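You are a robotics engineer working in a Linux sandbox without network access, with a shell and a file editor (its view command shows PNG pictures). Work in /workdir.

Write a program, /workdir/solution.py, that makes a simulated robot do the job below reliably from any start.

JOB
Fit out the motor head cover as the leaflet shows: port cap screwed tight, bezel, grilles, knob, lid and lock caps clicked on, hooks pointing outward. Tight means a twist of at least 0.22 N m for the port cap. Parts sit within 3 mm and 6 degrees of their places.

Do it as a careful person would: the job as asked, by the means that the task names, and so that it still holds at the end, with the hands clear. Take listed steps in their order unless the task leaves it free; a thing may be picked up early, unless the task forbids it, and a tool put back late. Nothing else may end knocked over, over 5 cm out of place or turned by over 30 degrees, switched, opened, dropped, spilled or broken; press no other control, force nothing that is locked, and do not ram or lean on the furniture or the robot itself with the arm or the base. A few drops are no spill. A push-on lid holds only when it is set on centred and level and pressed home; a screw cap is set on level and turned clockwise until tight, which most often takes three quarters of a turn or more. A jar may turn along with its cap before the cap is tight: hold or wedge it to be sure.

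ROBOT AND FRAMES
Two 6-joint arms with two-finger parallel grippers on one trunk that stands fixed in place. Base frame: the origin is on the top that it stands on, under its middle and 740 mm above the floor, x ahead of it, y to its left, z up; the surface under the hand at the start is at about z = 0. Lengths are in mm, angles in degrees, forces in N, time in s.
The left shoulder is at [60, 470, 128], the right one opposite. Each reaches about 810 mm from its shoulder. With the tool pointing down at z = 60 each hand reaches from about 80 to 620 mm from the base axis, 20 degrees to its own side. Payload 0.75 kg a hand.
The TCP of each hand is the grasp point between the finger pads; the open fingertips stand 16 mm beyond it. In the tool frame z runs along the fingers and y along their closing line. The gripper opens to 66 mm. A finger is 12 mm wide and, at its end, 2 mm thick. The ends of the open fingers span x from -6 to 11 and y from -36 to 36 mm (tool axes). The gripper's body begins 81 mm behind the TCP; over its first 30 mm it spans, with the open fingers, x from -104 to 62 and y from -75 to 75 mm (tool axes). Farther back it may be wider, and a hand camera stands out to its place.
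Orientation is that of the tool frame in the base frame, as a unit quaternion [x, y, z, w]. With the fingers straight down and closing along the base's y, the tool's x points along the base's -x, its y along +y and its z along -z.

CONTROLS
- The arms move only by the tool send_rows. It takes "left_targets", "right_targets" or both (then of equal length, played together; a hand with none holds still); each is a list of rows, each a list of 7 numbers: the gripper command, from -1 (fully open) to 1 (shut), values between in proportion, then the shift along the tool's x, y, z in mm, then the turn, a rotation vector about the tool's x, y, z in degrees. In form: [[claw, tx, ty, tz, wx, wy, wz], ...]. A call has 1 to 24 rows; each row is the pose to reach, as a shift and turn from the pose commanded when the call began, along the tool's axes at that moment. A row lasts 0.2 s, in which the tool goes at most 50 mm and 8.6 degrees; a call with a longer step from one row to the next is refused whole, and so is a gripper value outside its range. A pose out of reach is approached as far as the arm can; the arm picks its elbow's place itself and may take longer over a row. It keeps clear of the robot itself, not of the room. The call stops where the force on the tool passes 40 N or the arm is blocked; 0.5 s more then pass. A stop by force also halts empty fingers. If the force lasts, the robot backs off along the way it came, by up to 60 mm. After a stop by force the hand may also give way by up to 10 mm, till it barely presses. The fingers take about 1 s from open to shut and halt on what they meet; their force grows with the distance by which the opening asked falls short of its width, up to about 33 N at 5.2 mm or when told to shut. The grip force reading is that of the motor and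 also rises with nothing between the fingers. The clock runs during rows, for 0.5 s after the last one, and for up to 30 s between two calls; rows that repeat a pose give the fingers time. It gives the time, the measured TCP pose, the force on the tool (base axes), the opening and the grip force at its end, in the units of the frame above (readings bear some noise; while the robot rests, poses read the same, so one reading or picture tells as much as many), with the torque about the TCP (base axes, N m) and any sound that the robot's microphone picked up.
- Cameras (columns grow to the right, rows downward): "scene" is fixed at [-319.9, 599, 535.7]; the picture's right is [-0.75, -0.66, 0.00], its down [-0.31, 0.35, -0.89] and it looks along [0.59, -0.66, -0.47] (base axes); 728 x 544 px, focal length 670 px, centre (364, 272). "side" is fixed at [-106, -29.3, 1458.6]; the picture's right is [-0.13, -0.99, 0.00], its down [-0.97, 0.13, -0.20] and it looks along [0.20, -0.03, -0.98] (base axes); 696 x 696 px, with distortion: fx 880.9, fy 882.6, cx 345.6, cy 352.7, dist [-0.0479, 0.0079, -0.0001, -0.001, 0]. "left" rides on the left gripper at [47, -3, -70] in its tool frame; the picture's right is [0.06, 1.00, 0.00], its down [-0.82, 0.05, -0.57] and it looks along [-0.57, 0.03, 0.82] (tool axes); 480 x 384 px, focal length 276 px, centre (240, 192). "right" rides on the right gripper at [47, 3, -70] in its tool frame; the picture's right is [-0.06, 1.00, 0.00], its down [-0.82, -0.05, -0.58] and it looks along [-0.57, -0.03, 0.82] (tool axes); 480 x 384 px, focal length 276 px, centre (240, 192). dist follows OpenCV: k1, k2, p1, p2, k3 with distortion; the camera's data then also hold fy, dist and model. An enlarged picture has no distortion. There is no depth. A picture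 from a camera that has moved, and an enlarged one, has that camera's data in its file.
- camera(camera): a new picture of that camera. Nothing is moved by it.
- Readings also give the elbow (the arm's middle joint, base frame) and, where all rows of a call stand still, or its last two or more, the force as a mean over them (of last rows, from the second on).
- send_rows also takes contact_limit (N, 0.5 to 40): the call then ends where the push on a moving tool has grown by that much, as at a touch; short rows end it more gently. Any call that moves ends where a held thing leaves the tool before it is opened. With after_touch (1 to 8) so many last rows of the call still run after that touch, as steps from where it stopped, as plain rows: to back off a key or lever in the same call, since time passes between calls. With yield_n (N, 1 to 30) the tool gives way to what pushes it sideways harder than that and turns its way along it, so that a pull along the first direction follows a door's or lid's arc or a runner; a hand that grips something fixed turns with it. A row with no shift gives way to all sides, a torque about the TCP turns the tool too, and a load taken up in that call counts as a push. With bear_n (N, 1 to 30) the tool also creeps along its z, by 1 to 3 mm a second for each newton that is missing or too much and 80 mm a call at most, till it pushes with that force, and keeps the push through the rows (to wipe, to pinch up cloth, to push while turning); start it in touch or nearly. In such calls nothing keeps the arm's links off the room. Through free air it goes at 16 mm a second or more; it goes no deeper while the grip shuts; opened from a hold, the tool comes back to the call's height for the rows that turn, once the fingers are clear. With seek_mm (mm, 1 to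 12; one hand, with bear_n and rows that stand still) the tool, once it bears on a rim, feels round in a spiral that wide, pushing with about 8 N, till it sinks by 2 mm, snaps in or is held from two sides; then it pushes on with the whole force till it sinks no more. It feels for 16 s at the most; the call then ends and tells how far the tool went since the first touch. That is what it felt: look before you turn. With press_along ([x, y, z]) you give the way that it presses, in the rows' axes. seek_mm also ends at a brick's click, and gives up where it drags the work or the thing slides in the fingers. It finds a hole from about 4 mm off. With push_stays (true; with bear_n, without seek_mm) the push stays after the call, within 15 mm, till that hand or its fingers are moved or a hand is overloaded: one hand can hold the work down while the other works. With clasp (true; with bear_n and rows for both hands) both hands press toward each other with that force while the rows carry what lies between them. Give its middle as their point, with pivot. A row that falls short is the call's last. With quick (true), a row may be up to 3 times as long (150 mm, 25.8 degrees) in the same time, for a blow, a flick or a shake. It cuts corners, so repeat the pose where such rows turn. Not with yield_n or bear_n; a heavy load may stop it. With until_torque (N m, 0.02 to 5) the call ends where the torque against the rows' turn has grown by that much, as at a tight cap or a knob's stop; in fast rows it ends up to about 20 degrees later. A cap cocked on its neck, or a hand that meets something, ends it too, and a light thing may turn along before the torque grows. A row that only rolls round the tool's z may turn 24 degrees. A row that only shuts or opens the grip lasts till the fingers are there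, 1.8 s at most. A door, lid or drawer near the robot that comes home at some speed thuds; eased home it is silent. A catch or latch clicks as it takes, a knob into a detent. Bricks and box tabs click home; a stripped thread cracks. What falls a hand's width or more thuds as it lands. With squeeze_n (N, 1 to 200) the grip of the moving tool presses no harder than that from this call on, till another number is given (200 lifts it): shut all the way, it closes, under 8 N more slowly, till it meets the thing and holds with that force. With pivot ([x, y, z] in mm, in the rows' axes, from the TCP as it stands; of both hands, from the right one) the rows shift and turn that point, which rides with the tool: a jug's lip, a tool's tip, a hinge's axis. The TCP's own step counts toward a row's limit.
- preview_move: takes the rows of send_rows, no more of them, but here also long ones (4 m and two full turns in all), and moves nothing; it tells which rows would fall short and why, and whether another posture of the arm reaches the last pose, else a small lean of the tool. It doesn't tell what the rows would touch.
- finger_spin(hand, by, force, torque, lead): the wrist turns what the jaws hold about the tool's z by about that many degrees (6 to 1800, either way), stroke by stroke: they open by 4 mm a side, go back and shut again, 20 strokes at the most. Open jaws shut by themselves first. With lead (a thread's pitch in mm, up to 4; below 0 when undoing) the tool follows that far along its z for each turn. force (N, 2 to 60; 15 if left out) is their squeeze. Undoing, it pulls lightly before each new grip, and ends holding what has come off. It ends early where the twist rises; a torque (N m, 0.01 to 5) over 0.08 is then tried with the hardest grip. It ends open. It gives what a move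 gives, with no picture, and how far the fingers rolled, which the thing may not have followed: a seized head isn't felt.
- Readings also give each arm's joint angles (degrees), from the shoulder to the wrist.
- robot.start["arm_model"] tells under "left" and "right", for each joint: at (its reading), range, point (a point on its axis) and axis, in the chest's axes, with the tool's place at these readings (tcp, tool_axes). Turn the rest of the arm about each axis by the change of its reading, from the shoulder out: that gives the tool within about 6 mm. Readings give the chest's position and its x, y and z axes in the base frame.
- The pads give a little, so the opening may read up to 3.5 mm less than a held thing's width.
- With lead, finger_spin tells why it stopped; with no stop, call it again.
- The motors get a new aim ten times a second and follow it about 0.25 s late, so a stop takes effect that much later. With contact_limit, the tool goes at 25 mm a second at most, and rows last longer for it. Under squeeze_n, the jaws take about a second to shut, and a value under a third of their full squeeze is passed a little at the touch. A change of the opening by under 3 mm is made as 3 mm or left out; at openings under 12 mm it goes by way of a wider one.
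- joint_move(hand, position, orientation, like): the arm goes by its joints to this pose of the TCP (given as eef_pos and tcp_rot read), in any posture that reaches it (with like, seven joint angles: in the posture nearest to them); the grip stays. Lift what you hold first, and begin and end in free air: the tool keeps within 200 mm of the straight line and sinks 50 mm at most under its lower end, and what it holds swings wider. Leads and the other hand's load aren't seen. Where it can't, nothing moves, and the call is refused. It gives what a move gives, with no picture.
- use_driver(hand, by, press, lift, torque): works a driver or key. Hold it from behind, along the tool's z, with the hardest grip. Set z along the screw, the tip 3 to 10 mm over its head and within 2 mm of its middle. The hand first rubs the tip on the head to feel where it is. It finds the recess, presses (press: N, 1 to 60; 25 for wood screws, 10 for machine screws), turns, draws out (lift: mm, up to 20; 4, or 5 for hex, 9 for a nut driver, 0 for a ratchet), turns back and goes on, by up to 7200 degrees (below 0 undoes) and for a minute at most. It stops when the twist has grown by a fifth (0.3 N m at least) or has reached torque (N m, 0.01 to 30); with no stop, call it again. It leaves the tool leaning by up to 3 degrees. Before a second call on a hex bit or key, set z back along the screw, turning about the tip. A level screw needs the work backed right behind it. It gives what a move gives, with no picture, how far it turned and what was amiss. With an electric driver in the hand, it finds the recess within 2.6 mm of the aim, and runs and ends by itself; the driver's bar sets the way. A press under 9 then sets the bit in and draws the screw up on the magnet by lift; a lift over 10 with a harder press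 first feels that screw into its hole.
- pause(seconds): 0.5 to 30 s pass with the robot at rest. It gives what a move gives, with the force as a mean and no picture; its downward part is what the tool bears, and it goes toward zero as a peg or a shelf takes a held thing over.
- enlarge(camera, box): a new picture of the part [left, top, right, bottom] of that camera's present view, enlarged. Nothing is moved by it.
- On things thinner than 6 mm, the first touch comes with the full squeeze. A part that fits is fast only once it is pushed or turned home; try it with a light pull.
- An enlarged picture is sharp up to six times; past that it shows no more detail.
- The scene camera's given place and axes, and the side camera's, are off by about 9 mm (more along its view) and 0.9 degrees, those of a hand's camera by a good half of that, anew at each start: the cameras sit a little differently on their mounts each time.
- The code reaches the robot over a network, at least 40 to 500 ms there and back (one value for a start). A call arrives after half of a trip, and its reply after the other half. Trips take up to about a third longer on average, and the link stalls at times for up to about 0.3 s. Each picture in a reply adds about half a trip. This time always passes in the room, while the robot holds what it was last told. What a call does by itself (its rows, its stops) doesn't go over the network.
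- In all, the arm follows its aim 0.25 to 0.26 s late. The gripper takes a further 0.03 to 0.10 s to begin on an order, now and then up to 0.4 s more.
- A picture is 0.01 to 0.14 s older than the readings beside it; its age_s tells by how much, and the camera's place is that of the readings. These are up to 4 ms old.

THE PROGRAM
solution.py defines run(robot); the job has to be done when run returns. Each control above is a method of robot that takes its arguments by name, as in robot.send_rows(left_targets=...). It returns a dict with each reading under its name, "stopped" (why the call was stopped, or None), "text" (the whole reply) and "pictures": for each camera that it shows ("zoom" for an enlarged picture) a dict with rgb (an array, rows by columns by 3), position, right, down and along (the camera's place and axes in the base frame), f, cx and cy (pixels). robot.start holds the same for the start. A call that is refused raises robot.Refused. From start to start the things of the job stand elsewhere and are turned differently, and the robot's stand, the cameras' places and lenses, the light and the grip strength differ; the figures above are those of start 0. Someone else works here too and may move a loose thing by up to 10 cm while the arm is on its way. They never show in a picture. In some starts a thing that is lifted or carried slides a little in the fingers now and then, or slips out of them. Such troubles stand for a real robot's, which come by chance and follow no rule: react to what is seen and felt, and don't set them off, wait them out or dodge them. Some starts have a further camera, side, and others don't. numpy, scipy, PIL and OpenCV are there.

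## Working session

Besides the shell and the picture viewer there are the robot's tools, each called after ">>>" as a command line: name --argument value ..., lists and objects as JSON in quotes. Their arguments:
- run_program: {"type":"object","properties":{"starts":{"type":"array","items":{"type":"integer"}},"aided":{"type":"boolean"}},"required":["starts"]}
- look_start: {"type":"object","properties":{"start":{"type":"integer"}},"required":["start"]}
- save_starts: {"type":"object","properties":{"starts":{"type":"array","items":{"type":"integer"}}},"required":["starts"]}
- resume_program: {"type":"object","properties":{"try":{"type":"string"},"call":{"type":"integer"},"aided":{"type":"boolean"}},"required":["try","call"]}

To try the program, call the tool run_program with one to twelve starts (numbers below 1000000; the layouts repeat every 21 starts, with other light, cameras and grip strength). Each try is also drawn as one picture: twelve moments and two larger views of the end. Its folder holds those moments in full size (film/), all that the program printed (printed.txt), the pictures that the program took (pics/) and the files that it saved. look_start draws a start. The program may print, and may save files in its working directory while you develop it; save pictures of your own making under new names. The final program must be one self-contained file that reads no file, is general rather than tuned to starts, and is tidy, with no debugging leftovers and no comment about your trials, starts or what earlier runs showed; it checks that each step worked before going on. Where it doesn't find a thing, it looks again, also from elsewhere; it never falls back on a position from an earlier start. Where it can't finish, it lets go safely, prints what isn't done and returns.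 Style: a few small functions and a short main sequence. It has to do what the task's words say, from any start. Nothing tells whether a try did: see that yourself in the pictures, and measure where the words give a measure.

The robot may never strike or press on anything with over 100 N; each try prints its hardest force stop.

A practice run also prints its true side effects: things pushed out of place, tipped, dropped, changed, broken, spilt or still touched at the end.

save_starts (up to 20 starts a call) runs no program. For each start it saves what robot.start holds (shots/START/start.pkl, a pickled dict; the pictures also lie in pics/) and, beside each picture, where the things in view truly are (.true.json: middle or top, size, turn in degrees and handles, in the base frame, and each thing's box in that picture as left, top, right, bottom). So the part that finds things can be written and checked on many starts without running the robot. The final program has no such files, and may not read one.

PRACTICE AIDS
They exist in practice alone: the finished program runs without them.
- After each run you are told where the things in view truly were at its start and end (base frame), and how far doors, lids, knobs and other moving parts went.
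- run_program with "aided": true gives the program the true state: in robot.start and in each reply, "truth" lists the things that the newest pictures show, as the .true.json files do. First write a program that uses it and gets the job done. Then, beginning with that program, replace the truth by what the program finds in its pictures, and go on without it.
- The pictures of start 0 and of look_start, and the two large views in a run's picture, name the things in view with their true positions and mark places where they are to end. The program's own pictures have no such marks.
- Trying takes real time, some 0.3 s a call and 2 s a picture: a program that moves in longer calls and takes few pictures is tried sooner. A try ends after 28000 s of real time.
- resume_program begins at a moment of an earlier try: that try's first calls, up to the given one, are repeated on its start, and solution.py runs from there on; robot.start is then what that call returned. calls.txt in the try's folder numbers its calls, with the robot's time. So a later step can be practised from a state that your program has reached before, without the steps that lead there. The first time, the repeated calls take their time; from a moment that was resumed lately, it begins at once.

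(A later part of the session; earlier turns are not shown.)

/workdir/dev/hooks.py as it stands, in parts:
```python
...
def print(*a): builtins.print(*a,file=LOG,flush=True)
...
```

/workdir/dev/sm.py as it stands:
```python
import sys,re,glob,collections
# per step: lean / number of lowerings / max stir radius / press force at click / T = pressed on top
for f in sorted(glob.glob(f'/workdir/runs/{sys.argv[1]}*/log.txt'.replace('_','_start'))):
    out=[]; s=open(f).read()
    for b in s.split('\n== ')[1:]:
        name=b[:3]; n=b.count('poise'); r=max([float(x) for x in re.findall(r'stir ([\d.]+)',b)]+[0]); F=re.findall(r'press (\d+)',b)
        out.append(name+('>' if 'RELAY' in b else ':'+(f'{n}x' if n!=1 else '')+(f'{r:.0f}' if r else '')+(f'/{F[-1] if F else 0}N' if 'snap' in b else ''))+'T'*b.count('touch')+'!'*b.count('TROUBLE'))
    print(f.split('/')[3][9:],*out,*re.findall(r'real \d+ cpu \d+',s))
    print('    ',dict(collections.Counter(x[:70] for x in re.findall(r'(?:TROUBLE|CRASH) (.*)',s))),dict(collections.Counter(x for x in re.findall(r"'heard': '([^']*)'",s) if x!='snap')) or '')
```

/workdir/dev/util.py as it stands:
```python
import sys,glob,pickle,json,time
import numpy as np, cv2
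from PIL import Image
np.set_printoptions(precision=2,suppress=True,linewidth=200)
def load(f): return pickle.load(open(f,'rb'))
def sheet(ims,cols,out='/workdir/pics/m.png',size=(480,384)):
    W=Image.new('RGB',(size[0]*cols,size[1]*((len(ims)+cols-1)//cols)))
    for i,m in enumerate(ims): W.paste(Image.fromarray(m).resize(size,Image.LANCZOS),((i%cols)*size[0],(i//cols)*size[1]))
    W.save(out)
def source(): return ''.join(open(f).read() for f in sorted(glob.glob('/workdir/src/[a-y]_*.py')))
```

View /workdir/runs/022_start2/film.png

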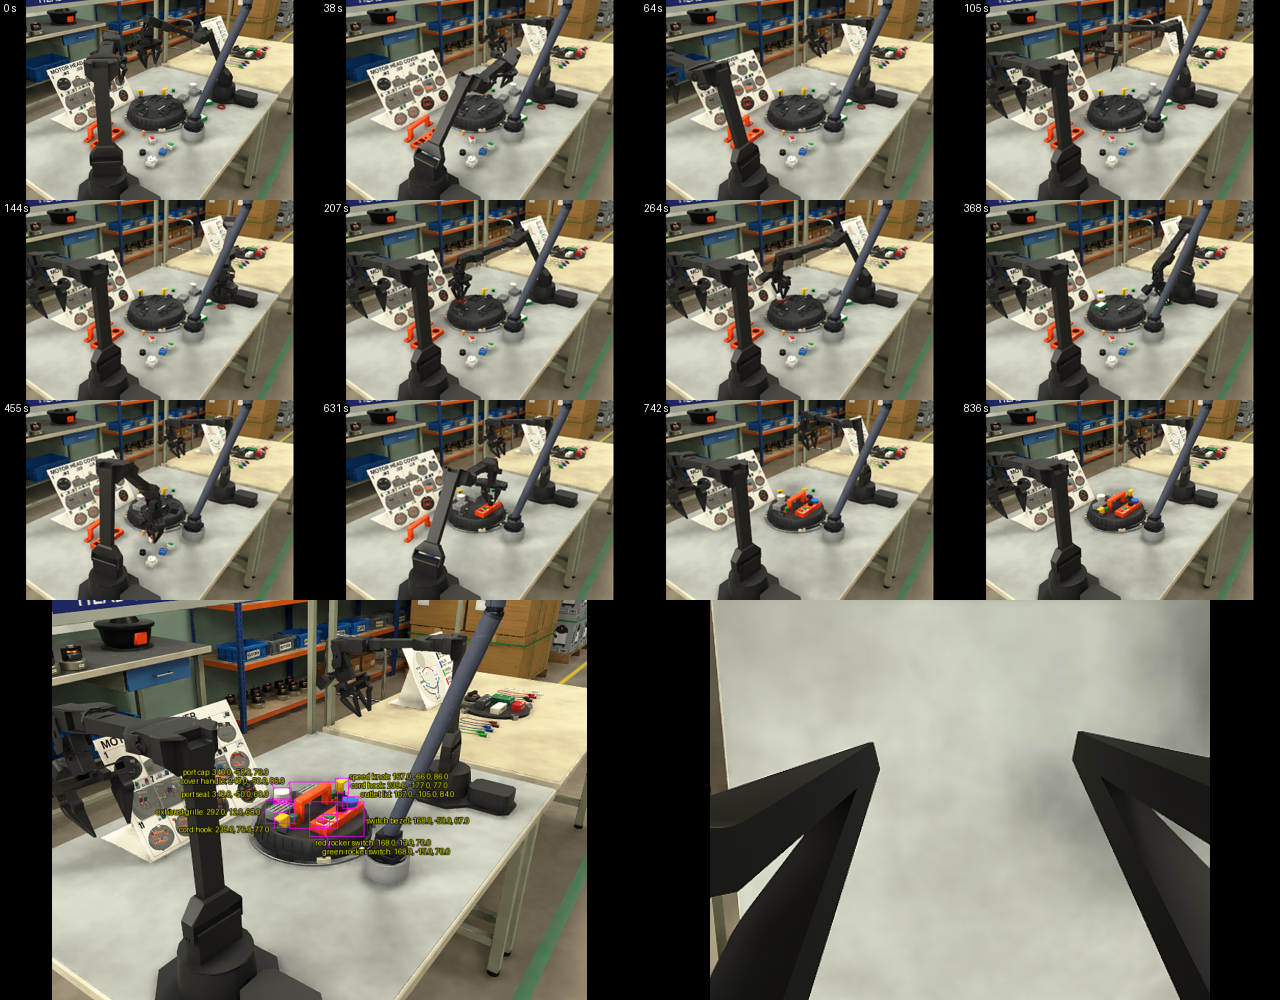

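```bash
cd /workdir && n=$(grep -n "\[635\]" runs/022_start3/log.txt | head -1 | cut -d: -f1); sed -n "$((n-28)),$((n+25))p" runs/022_start3/log.txt | cut -c1-260; sed -n 630,638p runs/022_start3/calls.txt | cut -c1-200
```

```text
    stir 4.5 [-0.42 -2.79 11.05  1.78 -0.    0.18]
    fits 0.46 0.53 [-0.17 -0.09  0.72  0.28 -0.48 -0.25]
   [609] held [-0.02  0.04  0.    0.03 -0.88 -0.01]
   [610] cover 0.47 n=308 [0.64 1.12 0.3 ] [0.71 0.14 0.17]
    poise [ 0.44 -0.72  0.19  0.05 -1.07 -0.1 ]
    stir 0.0 [-0.37 -1.83 15.68  0.38 -0.6  -0.08]
    stir 0.0 [-1.73 -2.73 13.97 -0.29  0.28 -0.34]
    stir 0.0 [-2.32 -3.44 11.06 -0.28  0.25 -0.11]
    stir 0.9 [-1.91 -3.47 11.04 -0.29  0.15 -0.11]
    stir 1.8 [-1.31 -3.73 11.26  0.4  -0.09  0.21]
    stir 2.7 [-1.26 -3.43 11.2   0.99 -0.15  0.03]
    stir 3.6 [-0.78 -3.21 11.12  1.48 -0.36  0.8 ]
    stir 4.5 [-0.54 -2.99 11.03  1.77 -0.44  0.06]
    fits 0.46 0.61 [ 0.09  0.18  0.9   1.21 -1.54 -0.1 ]
   [621] held [-0.41 -0.01  0.94  0.09 -2.17 -0.09]
   [622] cover 0.48 n=312 [0.29 1.21 0.35] [1.   1.35 0.53]
    poise [-0.01 -1.65  3.15 -0.01 -1.07 -0.08]
    stir 0.0 [ 0.23 -1.83 22.76  0.07 -1.06 -0.04]
    stir 0.9 [-0.24 -1.77 23.08 -0.2  -0.25 -0.15]
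    stir 1.8 [-0.34 -1.83 23.    0.1  -0.23  0.01]
    stir 0.0 [-2.76 -3.06 16.29  0.25  0.83  0.01]
    stir 0.9 [-2.46 -3.27 16.28 -0.17  0.36 -0.2 ]
    stir 0.0 [-3.23 -3.53 14.16  0.47  0.61  0.18]
    stir 0.9 [-3.19 -3.75 14.18 -0.06  0.4  -0.09]
    stir 0.0 [-3.74 -3.74 12.38  0.87  0.54 -0.03]
    stir 0.9 [-3.67 -5.01 13.09 -0.14  1.03 -0.21]
    stir 1.8 [-4.05 -3.74 12.26  1.1   0.9   0.06]
    stir 2.7 [-3.37 -3.9  12.16  1.83  0.59  0.72]
  [635] send_rows {'stopped': 'stopped in row 7 (right hand): the force on the tool passed its limit at 79 N (the readings are from after the stop); the commanded pose is now the measured one', 'heard': 'pop', 'stopped in row 7 (right hand)': 'the force on the
TROUBLE stopped in row 7 (right hand): the force on the tool passed its limit at 79 N (the readings are from after the stop); the commanded pose is now the measured one
    fits 0.23 0.55 [ 1.27 -0.41  0.4  -0.78 -6.74 -0.27]
   [638] held [-0.57  0.02  0.42 -4.12 -5.49 -0.27]
== lock cap right lean 10 open 42 cost 7  1214
   [646] track 0.52/0.51 [ 0.11  0.06 -0.13  0.25 -0.15 -2.39] z -0.1
   [648] near 0.58 [ 0.05  0.22 -0.01  0.41 -0.04 -0.14] z -0.1
    down [ 0.27 -0.46 -1.05] [-0.39 -0.33 -0.11]
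    opening 19.1 19.923805450327354
    fits 0.53 [0. 0. 0. 0. 0. 0.]
   [652] held [-0.29  0.09 -0.07 -0.04 -0.12 -0.31]
    fits 0.59 0.59 [-0.15 -0.25  0.4   0.01 -0.01  0.24]
   [654] held [-0.01 -0.    0.    0.   -0.05  0.01]
   [655] cover 0.52 n=400 [ 0.89 -0.75 -0.25] [1.9  0.6  0.28]
    poise [ 0.94 -0.79  0.05  0.57 -0.5   0.09]
    stir 0.0 [-0.42 -1.14 10.87  0.22  0.32 -0.03]
    stir 0.9 [-0.18 -1.25 10.81 -0.11  0.03  0.04]
    stir 1.8 [ 0.05 -1.16 10.52  0.2   0.01  0.23]
    stir 2.7 [ 0.06 -0.99  9.62  0.32 -0.09  0.57]
    stir 0.0 [-0.2  -1.37  7.39  0.01 -0.28  1.13]
    stir 0.9 [-0.15 -1.39  7.48  0.02 -0.25  0.48]
    stir 1.8 [-0.24 -1.33  6.9   0.3  -0.08  0.1 ]
    stir 0.0 [-0.13 -1.21  5.38  0.36 -0.38  0.96]
    press 6 [-0.01 -1.57  4.99] [-4.6, -10.0, 13.4]
    press 12 [-0.1  -1.67  4.79] [0.0, -4.4, 24.7]
    press 17 [-0.1  -1.67  4.69] [-1.8, -5.4, 28.3]
630 1052.1 s send_rows
631 1054.8 s send_rows
632 1056.1 s send_rows
633 1058.8 s send_rows
634 1061.5 s send_rows
635 1063.5 s send_rows
636 1064.5 s joint_move
637 1069.4 s send_rows
638 1069.5 s enlarge
```

```bash
cd /workdir && cat dev/blk.py dev/show.py dev/t22.py dev/lib.py | cut -c1-220
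```

```text
import sys,re
# blk.py 015_0 name[:k] [maxlines] [regex]
R=sys.argv[1].replace('_','_start'); name,_,k=sys.argv[2].partition(':')
B=[b for b in open(f'/workdir/runs/{R}/log.txt').read().split('\n== ')[1:] if b.startswith(name)]
L=[re.sub(r'\s+',' ',l)[:170] for l in B[int(k or 0)].split('\n')]
if len(sys.argv)>4: L=[l for l in L if re.search(sys.argv[4],l)]
print('\n'.join(L[:int(sys.argv[3]) if len(sys.argv)>3 else 40]))
from lib import *
# show.py run:n,n,n ...   (overlay of the things as believed before the look with -o)
ims=[]; O='-o' in sys.argv
for a in sys.argv[1:]:
    if a=='-o': continue
    R,ns=a.split(':'); R=R.replace('_','_start')
    for n in ns.split(','):
        p=pic(R,int(n)); ims.append(overlay(p,[(KN[k].shape,inv(p.pose)@T,[p.fingers]) for k,T,_ in p.things if O and (inv(p.pose)@T)[2,3]>40],1,f'{R} {n}'))
sheet(ims,min(4,len(ims)),size=(400,320))
from lib import *
def restore(R,n):
    R=R.replace('_','_start'); M=load(f'/workdir/runs/{R}/models.pkl'); p=pic(R,n); w=World(); arms=[Arm(Fake(int(R[9:])%21),h) for h in('left','right')]
    for a in arms:
        a.model.__dict__.update(M[a.hand]); b=a.model.base; st=shift(*b[:2,3])@turn('z',yaw_of(b)); w.fixtures[a.hand]=ARM_BASE,st; w.fixtures['pole']=POLE,st@shift(*-a.shoulder[:2,3])
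    w.things=[Thing(KN[k],T,f) for k,T,f in p.things]; S=pics(R,'survey')
    for q in S: q.white=bench_colour([x for x in S if x.hand==q.hand][2])
    w.fixtures['leaflet']=LEAFLET,find_leaflet([[q for q in S if q.hand==h][-1] for h in('left','right')]); w.pictures=S
    return arms,w,p
if __name__=='__main__':
  for R,k,tag in('015_5',11,'hand outlet'),('015_3',4,'seat filter'):
    n=pics(R.replace('_','_start'),tag)[-1].n; arms,w,p=restore(R,n); st=SEATS[k]
    for th in w.things:
        if th.kind is st.kind:
            for a in arms: print(R,th.pose[:3,3],a.hand,[(l,len(holds(a,w,th,th.pose,l,[22,15,9])),len(holds(a,w,th,st.pose,l,[8]))) for l in(0,10,20,30,40)])
from util import *
note=lambda *a:0
exec(source())
np.set_printoptions(precision=2,suppress=True,linewidth=200)
def overlay(pic,items,k=1,text=''):
    im=cv2.resize(np.clip(255*(pic.rgb/255)**.75,0,255).astype(np.uint8),None,fx=k,fy=k,interpolation=cv2.INTER_CUBIC)
    for j,(shape,pose,bl) in enumerate(items):
        pts,_,_=shape.outline(inv(pose)[:3,3],2/k/pic.f); sp=apply(pose,pts)
        for u in (pic.project(sp[in_view(pic,sp,bl)])+.5)*k: im[int(u[1]),int(u[0])]=[(0,255,255),(255,0,255),(255,255,0),(0,255,0)][j%4]
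    cv2.putText(im,text,(3,14),0,.5,(255,0,0),2)
    return im
class Fake:
    def __init__(s,n): s.start=load(f'/workdir/shots/{n}/start.pkl')
    def camera(s,camera): return dict(pictures={camera:s.pic})
def truth(n):
    T={}
    for c in('side','scene','left','right'):
        for t in json.load(open(f'/workdir/shots/{n}/pics/000_{c}.true.json'))['things']: T[t['name'],tuple(t['centre'])]=t
    return list(T.values())
def pic(run,n):
    d=load(n if isinstance(n,str) else f'/workdir/runs/{run}/p{n:04d}.pkl'); D=dict(d['data']); D['rgb']=cv2.imdecode(D['rgb'],1); p=Picture(D); p.raw=D['rgb']
    p.__dict__.update({k:v for k,v in d.items() if k!='data'}); p.fingers=(fingers(p.opening),inv(p.mount),1.); p.n=int(n[-8:-4]) if isinstance(n,str) else n; p.run=run; p.pose=shift(z=1.*(run<'015'))@p.pose; return p
def pics(run,tag=None):
    return [pic(run,f) for f in sorted(glob.glob(f'/workdir/runs/{run}/p0*.pkl')+glob.glob(f'/workdir/runs/{run}/p1*.pkl')) if tag is None or load(f)['tag']==tag]
NAMES={'red rocker switch':RED_SWITCH,'green rocker switch':GREEN_SWITCH,'pilot lens':LENS,'speed controller':CONTROLLER,'tool outlet':OUTLET,'port seal':SEAL,'cover handle':HANDLE,'exhaust filter':FILTER,'cord hook':HOO
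STARTS11=(0,3,6,7,10,12,13,14,16,18)
def baseframe(l,r):
    d=l[:2,3]-r[:2,3]; return shift(*(l[:2,3]+r[:2,3])/2)@turn('z',np.degrees(np.arctan2(d[1],d[0]))-90)@shift(-60)
def truthpose(t):
    T=shift(*t['centre'][:2],0)@turn('z',t['yaw']+90); return T@shift(0,9.5,0) if 'hook' in t['name'] else T
def scene(R):
    P=pics(R); M=load(f'/workdir/runs/{R}/models.pkl'); w=World()
    for h in('left','right'):
        p=[p for p in P if p.hand==h][2]; lum=p.rgb.mean(2); white=np.median(p.rgb[(lum>=np.percentile(lum,50))&(lum<=np.percentile(lum,85))],0)
        for p in P:
            if p.hand==h: p.white=white
        b=M[h]['base']; st=shift(*b[:2,3])@turn('z',yaw_of(b)); w.fixtures[h]=ARM_BASE,st; w.fixtures['pole']=POLE,st@shift(-60,470 if h=='right' else -470)
    return P,M,w,baseframe(M['left']['base'],M['right']['base'])
KN={k.name:k for k in KINDS}
def setup(s,R=None):
    R=R or f'011_start{s}'; P,M,w,B=scene(R); w.fixtures['leaflet']=LEAFLET,find_leaflet([p for p in P if p.tag=='leaf'])
    w.things=[Thing(KN[n],T) for n,T in load(f'/workdir/runs/{R}/found.pkl')]; arms=[Arm(Fake(s),h) for h in('left','right')]
    for a in arms: a.model.__dict__.update(M[a.hand])
    return arms,w
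```

```bash
cd /workdir/dev && export PYTHONPATH=.:$PYTHONPATH; python3 blk.py 022_3 lock:0 32; python3 show.py -o 022_3:596,598,609,610,621,622,654,655; cd ..; grep -c . runs/022_start3/log.txt
```

```text
lock cap right lean 0 open 42 cost 44 RELAY 4 848
 [545] track 0.47/0.50 [-0.18 -0.74 -0.15 0.13 -0.13 -0.25] z -0.3
 [547] near 0.57 [-0.28 -0.02 0.01 0.26 -0.01 -0.44] z -0.2
 down [-0.08 -1.2 -1.24] [ 0.44 -0.77 -0.14]
 opening 18.8 19.923805450327354
 fits 0.56 [0. 0. 0. 0. 0. 0.]
 [551] held [-0.38 -0.35 -0.04 -0.02 0.11 -0.2 ]
 fits 0.49 0.49 [-0.03 -0.05 0.12 0.01 0.01 0.07]
 [553] held [-0.03 0.01 -0.01 0.01 0.01 0. ]
503Traceback (most recent call last):
  File "/workdir/dev/show.py", line 8, in <module>
    p=pic(R,int(n)); ims.append(overlay(p,[(KN[k].shape,inv(p.pose)@T,[p.fingers]) for k,T,_ in p.things if O and (inv(p.pose)@T)[2,3]>40],1,f'{R} {n}'))
  File "/workdir/dev/lib.py", line 21, in pic
    d=load(n if isinstance(n,str) else f'/workdir/runs/{run}/p{n:04d}.pkl'); D=dict(d['data']); D['rgb']=cv2.imdecode(D['rgb'],1); p=Picture(D); p.raw=D['rgb']
  File "/workdir/dev/util.py", line 5, in load
    def load(f): return pickle.load(open(f,'rb'))
                                    ~~~~^^^^^^^^
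FileNotFoundError: [Errno 2] No such file or directory: '/workdir/runs/022_start3/p0596.pkl'
```

```bash
cd /workdir/dev && export PYTHONPATH=.:$PYTHONPATH; grep "^== lock" ../runs/022_start3/log.txt; python3 blk.py 022_3 lock:1 40 
```

```text
== lock cap right lean 0 open 42 cost 44 RELAY 4 848
== lock cap left lean 0 open 42 cost 3  878
== lock cap right lean 0 open 42 cost 4  986
== lock cap right lean 10 open 42 cost 7  1214
lock cap left lean 0 open 42 cost 3 878
 [562] track 0.45/0.50 [ 0.08 1.16 -0.21 -0.22 -0.02 -0.13] z -0.2
 [564] near 0.56 [ 0.18 0.13 -0.11 -0.12 -0.11 0.7 ] z -0.3
 down [ 0.97 -0.61 -0.57] [ 0.42 -0.23 0.02]
 opening 18.8 19.923805450327354
 fits 0.54 [0. 0. 0. 0. 0. 0.]
 [568] held [-0.03 0.61 -0.03 0.06 -0.14 0.55]
 fits 0.55 0.55 [ 0. -0.14 -0.25 -0.03 0.01 -0.12]
 [570] held [ 0.02 0.02 0.01 -0. -0.05 -0.01]
 [571] cover 0.46 n=370 [-0.22 0.38 0.03] [0.21 0.54 0.07]
 poise [ 1.06 -0.23 0.12 -0.72 -0.75 0.01]
 stir 0.0 [ 2. 2.77 11.96 0.42 -0.1 0.09]
 stir 0.9 [ 2.17 2.57 11.94 0.19 -0.28 0.08]
 stir 1.8 [ 2.06 2.17 11.84 -0.31 0.18 -0.11]
 stir 2.7 [ 1.58 1.67 11.55 -0.83 0.63 -0.54]
 stir 3.6 [ 1.48 1.27 11.01 -1.07 0.9 -0.99]
 stir 0.0 [ 0.7 0.81 9.02 -0.98 0.84 -1.89]
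 stir 0.9 [ 0.6 0.82 8.41 0.06 -0.15 0.14]
 stir 0.0 [ 0.52 1. 6.49 -0. 0.05 -0. ]
 press 6 [0.35 0.86 4.09] [-1.2, 3.3, 17.2]
 press 12 [0.44 0.69 1. ] [-1.3, 2.2, 19.0]
 [583] send_rows {'heard': 'snap'}
 press 17 [0.55 0.58 0.09] [-1.0, 3.0, 23.8]
 fits 0.58 0.58 [ 0. 0.13 0.36 -0.01 0.01 -1.62]
 [588] SEAT lock cap True [ 0.32 -0.24 0.17 -0.29 -0.14 -1.13]
```

```bash
cd /workdir/dev && export PYTHONPATH=.:$PYTHONPATH; python3 blk.py 022_3 lock:2 22; for s in 5 16 2 4; do echo ---$s; grep -A400 "^== lock" ../runs/022_start$s/log.txt | grep -E "^==|poise|TROUBLE|SEAT|heard" -A0 | grep -v "^--" | sed 's/  */ /g' | cut -c1-120 | head -12; done
```

```text
lock cap right lean 0 open 42 cost 4 986
 [591] track 0.51/0.51 [-0.22 -0.39 -0.19 0.16 -0.12 -1.36] z -0.4
 [593] near 0.52 [ 0.01 0.07 0.01 0.3 -0.1 0.29] z -0.4
 down [ 1.4 -0.31 0.34] [-0.5 0.2 -0.04]
 opening 19.1 19.923805450327354
 fits 0.51 [0. 0. 0. 0. 0. 0.]
 [597] held [-0.56 -0.86 -0.07 0.1 0.21 -0.33]
 fits 0.56 0.58 [-0.29 -0.21 0.79 -0.12 -0.2 0.2 ]
 [599] held [ 0.06 -0.01 0.04 -0.29 -0.22 0.01]
 [600] cover 0.49 n=314 [-0.14 -1.51 -0.2 ] [ 0.07 -0.98 -0.12]
 poise [ 0.08 -0.78 0.06 -0.2 -0.76 -0.26]
 stir 0.0 [-1.24 -2.94 12.49 0.09 -0.07 -0.24]
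 stir 0.9 [-1.13 -3.13 12.15 0.01 0.38 -0.21]
 stir 1.8 [-0.72 -2.8 11.49 0.63 0.3 0.1 ]
 stir 2.7 [-0.37 -2.72 11.42 1.21 0.13 -0. ]
 stir 3.6 [-0.54 -2.97 11.15 1.61 0.11 -0.25]
 stir 4.5 [-0.42 -2.79 11.05 1.78 -0. 0.18]
 fits 0.46 0.53 [-0.17 -0.09 0.72 0.28 -0.48 -0.25]
 [609] held [-0.02 0.04 0. 0.03 -0.88 -0.01]
 [610] cover 0.47 n=308 [0.64 1.12 0.3 ] [0.71 0.14 0.17]
 poise [ 0.44 -0.72 0.19 0.05 -1.07 -0.1 ]
 stir 0.0 [-0.37 -1.83 15.68 0.38 -0.6 -0.08]
---5
== lock cap right lean 10 open 42 cost 9 977
 poise [-0.75 0.56 0.4 0.1 -0.61 -0.16]
 [600] send_rows {'heard': 'snap'}
 [605] SEAT lock cap True [ 0. 0. -0. -0. 0. -0.]
TROUBLE the lock cap is not where it was
== lock cap right lean 10 open 42 cost 17 1057
 poise [-1.18 -1.24 5.13 0.29 1.19 0.33]
 poise [-2.59 -1.38 3.74 0.31 1.43 0.24]
 poise [-2. -0.51 3.78 0.28 1.18 0.01]
 poise [-1.62 -3.48 3.23 0.14 0.93 0.31]
TROUBLE the lock cap does not go in
== lock cap left lean 0 open 42 cost 3 1402
---16
== lock cap right lean 10 open 42 cost 9 667
 poise [-0.19 -1.08 0.61 -0.02 -0.66 0.01]
 [500] send_rows {'heard': 'snap'}
 [505] SEAT lock cap True [-0.22 -0.83 -2.9 -5.44 19.87 3.52]
TROUBLE the lock cap is not where it was
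== lock cap right lean 20 open 42 cost 17 723
 poise [ 0.7 0.65 0.92 0.16 -0.86 0.24]
 poise [-0.03 -0.65 1.07 0.08 -0.76 -0.04]
 poise [-0.01 0.79 1.51 0.23 -0.95 0.3 ]
 poise [ 0.87 0.75 1.51 0.05 -0.81 0.26]
TROUBLE the lock cap does not go in
== lock cap left lean 0 open 42 cost 3 946
---2
== lock cap right lean 5 open 42 cost 4 689
 poise [ 0.1 0.73 -0.13 0.54 -0.53 0.06]
 [510] send_rows {'heard': 'snap'}
 [515] SEAT lock cap True [-0.2 0.59 0.21 1.79 -0.8 -1.25]
== lock cap right lean 0 open 42 cost 2 732
TROUBLE the lock cap is not where it was
== lock cap right lean 15 open 42 cost 9 752
 poise [ 0.38 -0.15 0.01 0.06 -1.31 -0. ]
 [554] send_rows {'heard': 'snap'}
 [559] SEAT lock cap True [ 0.35 -0.17 0.39 0.26 -0.87 -0.63]
== hook right lean 10 open 44 cost 9 795
 poise [ 0.92 -0.04 -0.98 -0.55 0.03 0.01]
---4
== lock cap right lean 0 open 42 cost 43 RELAY 4 927
== lock cap left lean 0 open 42 cost 4 961
 poise [ 0.32 0.64 -0.01 -0.76 -0.03 -0.08]
 [583] send_rows {'heard': 'snap'}
 [588] SEAT lock cap True [-0.04 -0.36 0.24 -0.34 0.13 0.03]
== lock cap right lean 0 open 42 cost 4 1022
 poise [ 0.91 0.12 -0.4 0.08 -0.56 0.07]
 [610] send_rows {'heard': 'snap'}
 [615] SEAT lock cap True [ 0.51 -0.29 0.3 0.2 -0.1 -0.31]
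== hook right lean 5 open 44 cost 66 RELAY 7 1111
== hook left lean 0 open 44 cost 4 1139
 poise [ 0.71 0.54 0.34 0.74 0.47 -0.32]
```

```bash
cd /workdir/dev && export PYTHONPATH=.:$PYTHONPATH; python3 show.py -o 022_3:571,600,610,622,638,655 022_5:605 022_16:505
```

```text
(no output)
```

View /workdir/pics/m.png

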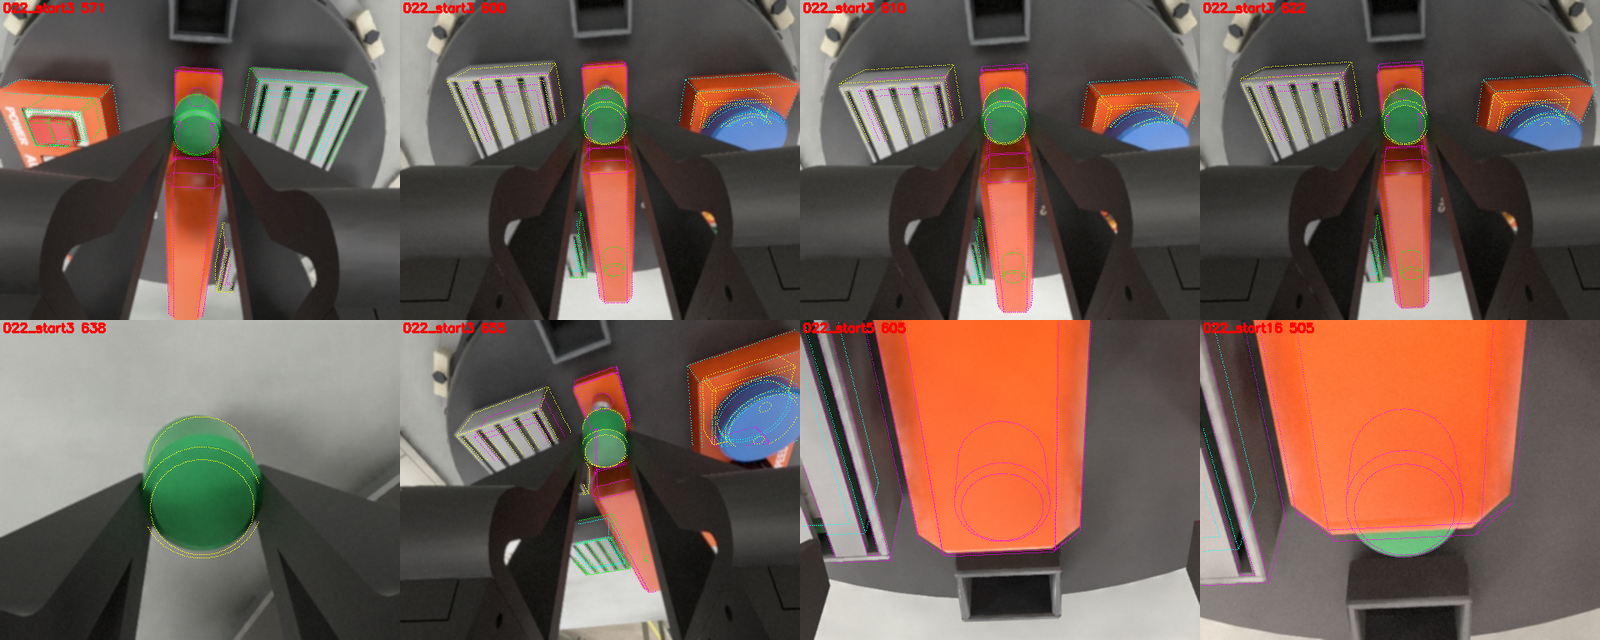

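```bash
cd /workdir/dev && for a in "022_2 lock:0" "022_2 lock:2" "022_4 lock:1" "022_4 lock:2" "022_5 lock:0" "022_16 lock:0"; do python3 blk.py $a 30 "^lock|poise|stir|press|snap"; done
```

```text
lock cap right lean 5 open 42 cost 4 689
 poise [ 0.1 0.73 -0.13 0.54 -0.53 0.06]
 stir 0.0 [ 0.06 -0.59 6.59 -0.38 0.18 -0.2 ]
 stir 0.0 [-0.41 -0.17 2.75 -0.12 0.23 0.2 ]
 press 6 [ 0.3 -0.34 1.65] [-0.7, -0.5, 12.5]
 press 12 [ 0.38 -0.1 1.43] [-0.4, -1.5, 18.2]
 [510] send_rows {'heard': 'snap'}
 press 17 [ 0.06 -0.44 0.24] [-1.2, -5.7, 20.0]
lock cap right lean 15 open 42 cost 9 752
 poise [ 0.38 -0.15 0.01 0.06 -1.31 -0. ]
 stir 0.0 [ 0.67 -0.35 9.38 0.04 -0.19 -0.15]
 stir 0.0 [-0.06 -0.48 5.69 -0.16 -0.17 -0.01]
 press 6 [0.2 0.22 0.78] [-0.1, -0.5, 10.2]
 press 12 [ 0.21 -0.03 0.58] [0.3, -1.6, 16.0]
 [554] send_rows {'heard': 'snap'}
 press 17 [ 0.43 -0.18 -0.21] [2.5, 3.0, 20.4]
lock cap left lean 0 open 42 cost 4 961
 poise [ 0.32 0.64 -0.01 -0.76 -0.03 -0.08]
 stir 0.0 [ 0.62 -0.33 9.93 -0.09 0.07 -0.06]
 stir 0.9 [ 0.21 -0.33 9.45 -0.13 -0.03 0.1 ]
 stir 0.0 [ 0.11 -0.17 7.82 -0.09 0.09 -0.01]
 stir 0.0 [ 0.36 -0.11 6.25 -0.15 -0.05 -0.28]
 press 6 [ 0.45 -0.21 2.83] [0.9, 0.1, 11.3]
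 press 12 [0.41 0.02 0.64] [-2.2, 2.3, 17.2]
 [583] send_rows {'heard': 'snap'}
 press 17 [ 0.19 -0.19 -0.21] [0.7, 0.0, 22.3]
lock cap right lean 0 open 42 cost 4 1022
 poise [ 0.91 0.12 -0.4 0.08 -0.56 0.07]
 stir 0.0 [-0.69 -1.05 10.32 -0.19 0.7 -0.02]
 stir 0.9 [-0.09 -0.89 9.98 -0.11 0.15 -0.1 ]
 stir 0.0 [-0.06 -0.52 8.53 0.01 0.26 0.47]
 stir 0.0 [-0.18 -0.48 7.15 -0.03 -0.11 0.04]
 stir 0.9 [-0.14 -0.55 6.55 -0.04 -0.06 0.03]
 stir 0.0 [ 0.01 -0.6 4.62 0.05 0.06 0.46]
 press 6 [ 0.23 -0.54 1.26] [-1.1, -3.6, 11.4]
 press 12 [ 0.3 -0.39 1.08] [1.4, 1.5, 19.0]
 [610] send_rows {'heard': 'snap'}
 press 17 [ 0.29 -0.39 0.22] [-1.8, -4.5, 20.6]
lock cap right lean 10 open 42 cost 9 977
 poise [-0.75 0.56 0.4 0.1 -0.61 -0.16]
 stir 0.0 [ 1.83 0.81 11.08 -0.12 -0.78 -0. ]
 stir 0.9 [ 0.45 0.22 10.19 -0.03 -0.37 0.01]
 stir 0.0 [ 0.56 -0.12 8.4 0.13 -0.29 -0.6 ]
 stir 0.9 [ 0.51 -0.2 7.29 -0.05 -0.19 -0.16]
 stir 0.0 [ 0.2 -0.25 5.68 -0.16 -0.11 -0.13]
 press 6 [0.6 0.1 4. ] [3.1, 6.6, 13.2]
 press 12 [0.51 0. 1.19] [4.7, 7.9, 18.8]
 [600] send_rows {'heard': 'snap'}
 press 17 [ 0.52 -0.2 0.39] [2.6, 4.3, 23.2]
lock cap right lean 10 open 42 cost 9 667
 poise [-0.19 -1.08 0.61 -0.02 -0.66 0.01]
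 stir 0.0 [ 1.09 -0.05 11.04 0.48 -0.32 -0.08]
 stir 0.0 [-0.03 -0.3 8.2 -0.03 -0.33 -0. ]
 stir 0.0 [ 0.12 -0.47 6.89 0.01 0.15 0.09]
 stir 0.0 [-0.18 -0.28 2.39 -0.03 0.11 0.03]
 press 6 [ 0.73 -0.2 1.28] [2.6, 3.4, 15.2]
 [500] send_rows {'heard': 'snap'}
 press 12 [ 0.55 -0.33 0.48] [2.2, 1.3, 19.6]
```

```bash
cd /workdir && ls runs/022_start3/film | head -20; grep -n "pop" runs/02[0-2]_start*/log.txt | cut -c1-80
```

```text
00_0s.png
01_38s.png
02_78s.png
03_136s.png
04_212s.png
05_304s.png
06_419s.png
07_583s.png
08_761s.png
09_945s.png
10_1108s.png
11_1244s.png
runs/022_start3/log.txt:427:  [635] send_rows {'stopped': 'stopped in row 7 (rig
```

```bash
cd /workdir && grep -n "\[635\]" runs/022_start3/log.txt | cut -c1-900; python3 - <<'E'
from PIL import Image
ims=[Image.open(f'/workdir/runs/022_start3/film/{n}') for n in('09_945s.png','10_1108s.png','11_1244s.png')]
print(ims[0].size)
W=Image.new('RGB',(1500,500))
for i,im in enumerate(ims): W.paste(im.crop((190,200,370,380)).resize((500,500),Image.LANCZOS),(500*i,0))
W.save('/workdir/pics/m.png')
E
```

```text
427:  [635] send_rows {'stopped': 'stopped in row 7 (right hand): the force on the tool passed its limit at 79 N (the readings are from after the stop); the commanded pose is now the measured one', 'heard': 'pop', 'stopped in row 7 (right hand)': 'the force on the tool passed its limit at 79 N (the readings are from after the stop); the commanded pose is now the measured one'}
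(640, 400)
```

View /workdir/pics/m.png

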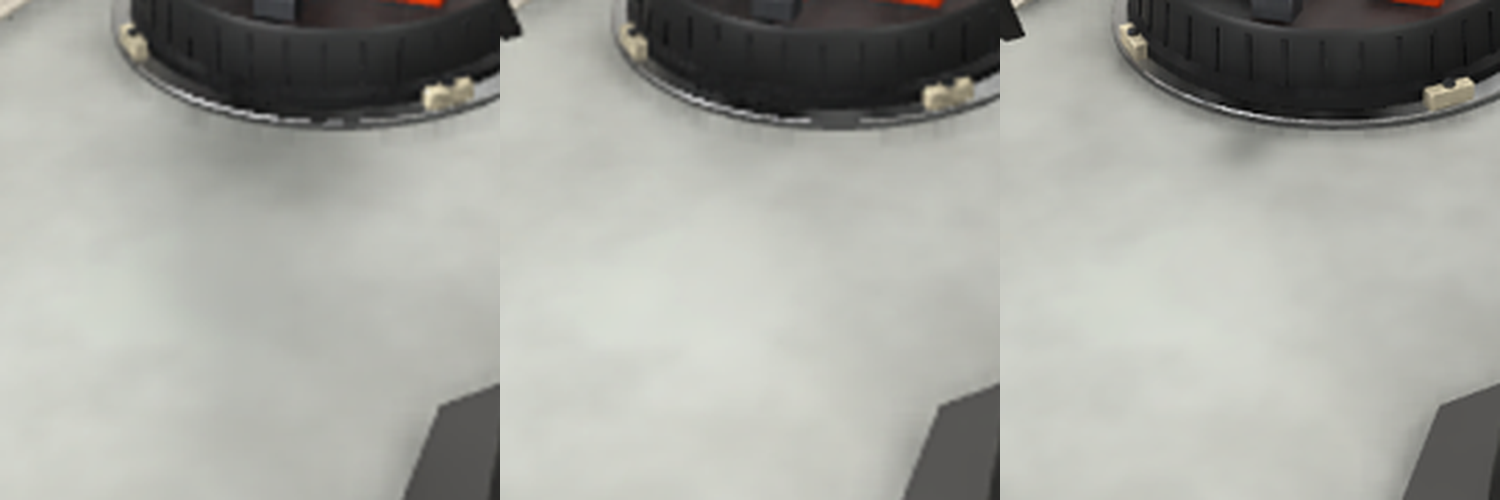

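```bash
cd /workdir && python3 - <<'E'
from PIL import Image
ims=[Image.open(f'/workdir/runs/022_start3/film/{n}') for n in('09_945s.png','10_1108s.png','11_1244s.png')]
W=Image.new('RGB',(1500,400))
for i,im in enumerate(ims): W.paste(im.crop((225,110,385,238)).resize((500,400),Image.LANCZOS),(500*i,0))
W.save('/workdir/pics/m.png')
E
tail -62 runs/022_start3/log.txt | grep -E "==|SEAT|heard|touch|press" | cut -c1-150
```

```text
    press 6 [-0.01 -1.57  4.99] [-4.6, -10.0, 13.4]
    press 12 [-0.1  -1.67  4.79] [0.0, -4.4, 24.7]
    press 17 [-0.1  -1.67  4.69] [-1.8, -5.4, 28.3]
   [672] SEAT lock cap False [ 0.95  0.65  1.01  1.01 -0.5  -1.39]
    touch [1.37 1.01 1.82] 4.3 lean 15 [0.02 0.  ]
  [676] send_rows {'heard': 'snap'}
    press 8 [1.1  1.13 0.45] [0.2, -0.1, 12.7]
   [680] SEAT lock cap True [ 0.64  0.41  0.34  1.   -0.27  0.64]
== hook right lean 0 open 44 cost inf RELAY 7 1330
== hook left lean 0 open 44 cost 4  1356
    press 3 [ 0.1  -0.38 -2.1 ] [2.0, -2.4, 9.8]
   [717] SEAT hook False [-0.64 -0.55 -0.8  -1.67  0.64  0.1 ]
== hook right lean 15 open 44 cost 15  1395
    press 3 [ 0.21  0.23 -1.44] [1.3, 3.0, 7.6]
   [740] SEAT hook False [ 0.45 -0.48 -0.17 -0.32 -0.01 -0.04]
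```

View /workdir/pics/m.png

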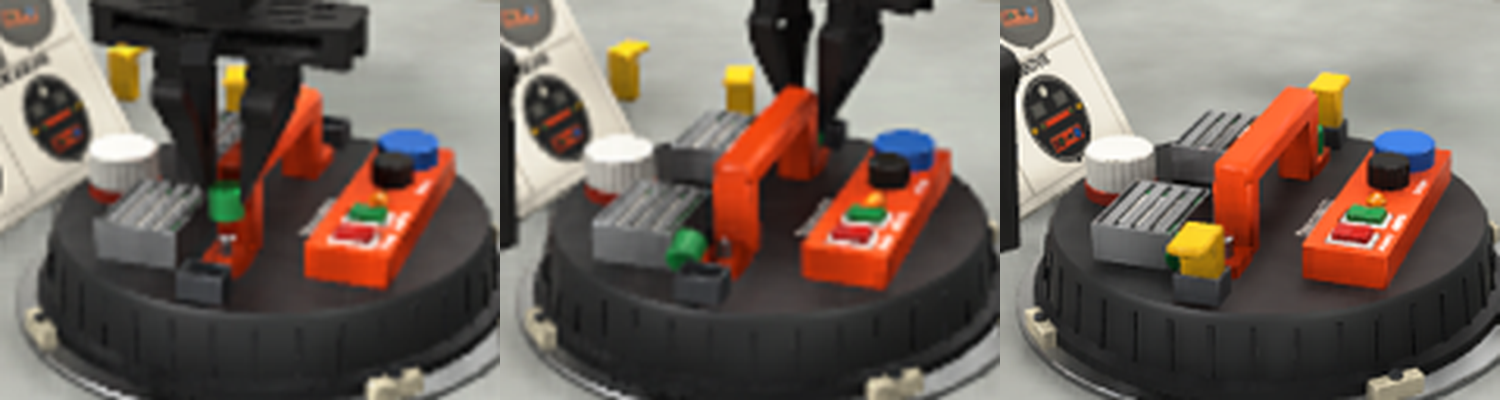

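```bash
cd /workdir
cd dev; python3 blk.py 022_5 seal:0 45; echo; n=$(grep -n "fell short" ../runs/022_start16/log.txt | head -1 | cut -d: -f1); sed -n "$((n-8)),$((n+3))p" ../runs/022_start16/log.txt | cut -c1-420
```

```text
seal right lean 0 open 28 cost 21 150
 [97] track 0.77/0.75 [-0.23 0.36 -0.7 -0.09 -0.06 0.22] z -0.9
 [99] near 0.64 [ 0.28 -0.07 -0.31 -0.06 -0. -1.36] z -1.2
 down [0.81 0.31 1.22] [ 0.3 0.04 -0.3 ]
 opening 5.0 5.6
 fits 0.63 [0. 0. 0. 0. 0. 0.]
 [103] held [ 0.99 0.83 0.17 -0.01 0.1 -0.31]
 fits 0.65 0.67 [-0.17 0.22 0.39 0.15 0.1 -1.24]
 [106] held [ 0.19 -0.02 0.14 0.04 0.14 -0.02]
 [107] cover 0.61 n=224 [-0.28 -0.34 0.3 ] [-0.28 -0.34 0.3 ]
 poise [ 0.69 -0.51 0.65 -0.51 0.02 0.01]
 stir 0.0 [-0.36 -0.57 18.37 0.4 0.04 -0.02]
 stir 0.9 [-0.25 -0.67 18.07 -0.01 -0.09 -0.09]
 [115] cover 0.51 n=494 [ 0.3 0.04 -0.15] [ 0.02 -0.29 0.15]
 fits 0.10 0.61 [ 0.48 0.57 20.38 -0.23 -0.02 -4.61]
 [116] SEAT seal False [ 0.15 -0.15 18.6 0.33 -0. -1.01]
 touch [-0.95 -0.92 19.26] 38.1 lean 10 [-0.01 0. ]
 press 2 [ 1.08 0.63 18.34] [-1.8, -0.8, 21.3]
 press 8 [ 1.19 0.74 18.14] [0.0, -0.9, 28.3]
 press 14 [ 1.86 1.44 16.11] [0.1, -1.9, 27.6]
 [126] cover 0.57 n=323 [ 0.28 0.86 -0.14] [0.3 0.56 0.01]
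 fits 0.13 0.54 [ 1.37 1.52 13.84 17.36 -4.23 2.55]
 [127] SEAT seal False [-0.07 -0.09 14.55 17.12 -4.57 -1.41]
 touch [ 0.74 0.14 21.45] 37.9 lean 0 [-0. 0.3]
 press 2 [-0.78 -1.57 9.42] [7.4, 6.4, 8.2]
 press 8 [-0.6 -1.24 6.03] [-7.4, -7.0, 14.6]
 press 14 [-0.64 -1.08 5.93] [2.5, 1.1, 24.5]
 [137] cover 0.54 n=317 [ 0.54 -0.1 0.32] [0.84 0.47 0.33]
 fits 0.28 0.63 [ 2.03 1.73 14.15 23.26 -2.87 -5.81]
 [138] SEAT seal False [-0.2 -0.27 14.66 23.57 -3.37 -0.57]
 touch [ 0.58 -0.12 19.2 ] 38.1 lean 0 [0.05 0.4 ]
 press 2 [-0.23 -0.7 7.23] [4.5, 5.6, 3.5]
 press 8 [-0.09 -0.46 6.34] [1.9, 1.4, 19.6]
 press 14 [-0.08 -0.5 6.12] [0.2, -0.8, 24.2]
 [148] cover 0.53 n=314 [0.25 0.4 0.22] [1.08 0.87 0.55]
 fits 0.28 0.64 [ 1.9 1.79 13.91 23.71 -2.54 -0.7 ]
 [149] SEAT seal False [-0.26 -0.25 14.6 24.15 -3.63 0.46]
 touch [-0.34 -0.97 18.11] 38.1 lean 5 [-0.06 0.41]
 press 2 [ 0.73 -1.02 6.5 ] [6.5, 7.5, 7.6]
 press 8 [ 0.53 -1.12 5.91] [-0.2, -2.6, 17.4]
 press 14 [ 0.55 -1.1 5.8 ] [-0.5, -1.3, 22.8]
 [159] cover 0.51 n=343 [0.11 0.43 0.16] [1.19 1.3 0.71]
 fits 0.10 0.58 [-1.01 -1.71 14.31 24.25 -4.47 -4.47]
 [160] SEAT seal False [-0.49 -0.29 14.57 24.06 -3.64 0.79]
 touch [-0.89 -0.84 17.91] 38.1 lean 10 [-0.06 0.41]

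  [68] cover 0.59 n=500 [ 0.12 -0.25 -0.08  0.1   0.09  0.01]
  [70] cover 0.61 n=500 [ 0.02  0.35  0.21 -0.02 -0.06 -0.01]
  [72] cover 0.67 n=483 [ 0.01 -0.08 -0.17  0.04  0.06 -0.05]
  [74] cover 0.74 n=500 [-0.72  0.43 -0.4   0.2  -0.06  0.02]
found 19 
== seal right lean 20 open 28 cost 37  109
   [97] track 0.75/0.66 [-0.14  1.74 -0.79 -0.04  0.02  1.33] z -1.0
  [98] SHORT ["right hand out of reach, approached as far as the arm can: row 2 (row 2: the arm would meet the robot's body; short by 5.0 mm and 0.0 degrees)"]
TROUBLE a move fell short
== seal right lean 20 open 28 cost 45  140
   [101] track 0.74/0.66 [ 0.31 -0.27 -0.52 -0.03  0.02  0.35] z -1.6
   [103] near 0.67 [ 0.05 -0.18 -0.25 -0.1  -0.08 -0.12] z -1.8
```

```bash
cd /workdir/dev && cat t23.py; python3 sm.py 022 | cut -c1-170 | head -60
```

```text
from t22 import *
import time
for s in map(int,sys.argv[1:]):
    arms,w=setup(s); out=[]; t0=time.time()
    for st in SEATS:
        goal=shift(z=st.inside)@st.pose; o=st.kind.name[:3]+':'
        for rep in range(2):
            ths=w.loose(st.kind); way=min([Plan(),*(plan(arms,w,t,t.pose,goal) for t in ths)],key=lambda x:x.cost)
            rel=[relay(arms,w,t,goal,min(way.cost-20,150)) for t in ths if way.cost>40 and not rep]; f=min([way,*(r for r in rel if r.arm)],key=lambda x:x.cost)
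            if not f.arm: o+='NONE'; break
            o+='%s%.0f/%.0f'%(f.arm.hand[0].upper(),180-tilt_of(f.grasp),way.cost); f.thing.pose=f.goal
            if f is way: f.thing.fitted=True; f.thing.pose=st.pose; break
            o+='>(%d,%d)'%tuple(f.goal[:2,3])
        out.append(o)
    print(s,*out,'%.0fs'%(time.time()-t0))
14 sea:T por: fil:!!!!!! real 403 cpu 75
     {'no filter can be reached': 6} 
16 sea:0x! sea:1T por: fil: fil: gri:/12N gri:/17N red: gre: len: con: out: bez:/12N kno:/17N lid:/12N han: loc:/12N! loc:4x4! loc:4x4! loc:4x4! loc:4x4! loc:4x4! real 18
     {'a move fell short': 1, 'the lock cap is not where it was': 1, 'the lock cap does not go in': 5} 
2 sea:1TTT por:1 fil: fil: gri:/17N gri:/17N red:1 gre: len: con: out: bez:/12N kno:/17N lid:/12N han: loc:/17N loc:0x! loc:/17N hoo:1 hoo: real 874 cpu 38
     {'the lock cap is not where it was': 1} 
3 sea> sea:1TT por> por: fil: fil: gri> gri:1/17N gri:/17N red: gre: len: con: out: bez:/12N kno:1/12N lid:/17N han: loc> loc:4/17N loc:3x4! loc:3/8NT hoo> hoo: hoo: real
     {'stopped in row 7 (right hand): the force on the tool passed its limit ': 1} {'pop': 1}
4 sea> sea:1TT por> por: fil: fil: gri>! gri> gri:/12N gri:/12N red: gre: len: con: out: bez:/12N kno:/12N lid:/12N han:0x! han: loc> loc:1/17N loc:1/17N hoo> hoo: hoo: r
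     {'the grille has moved': 1, 'the handle has moved': 1} 
5 sea:1TTTTT! sea> sea:T por: fil: fil:1 gri:/17N gri:/17N red: gre: len: con:1 out:1 bez:/12N kno:/17N lid:/12N han: loc:1/17N! loc:4x4! loc:4x4! loc:4x4! loc:4x4! loc:4
     {'the seal is not seated': 1, 'the lock cap is not where it was': 1, 'the lock cap does not go in': 5} 
```

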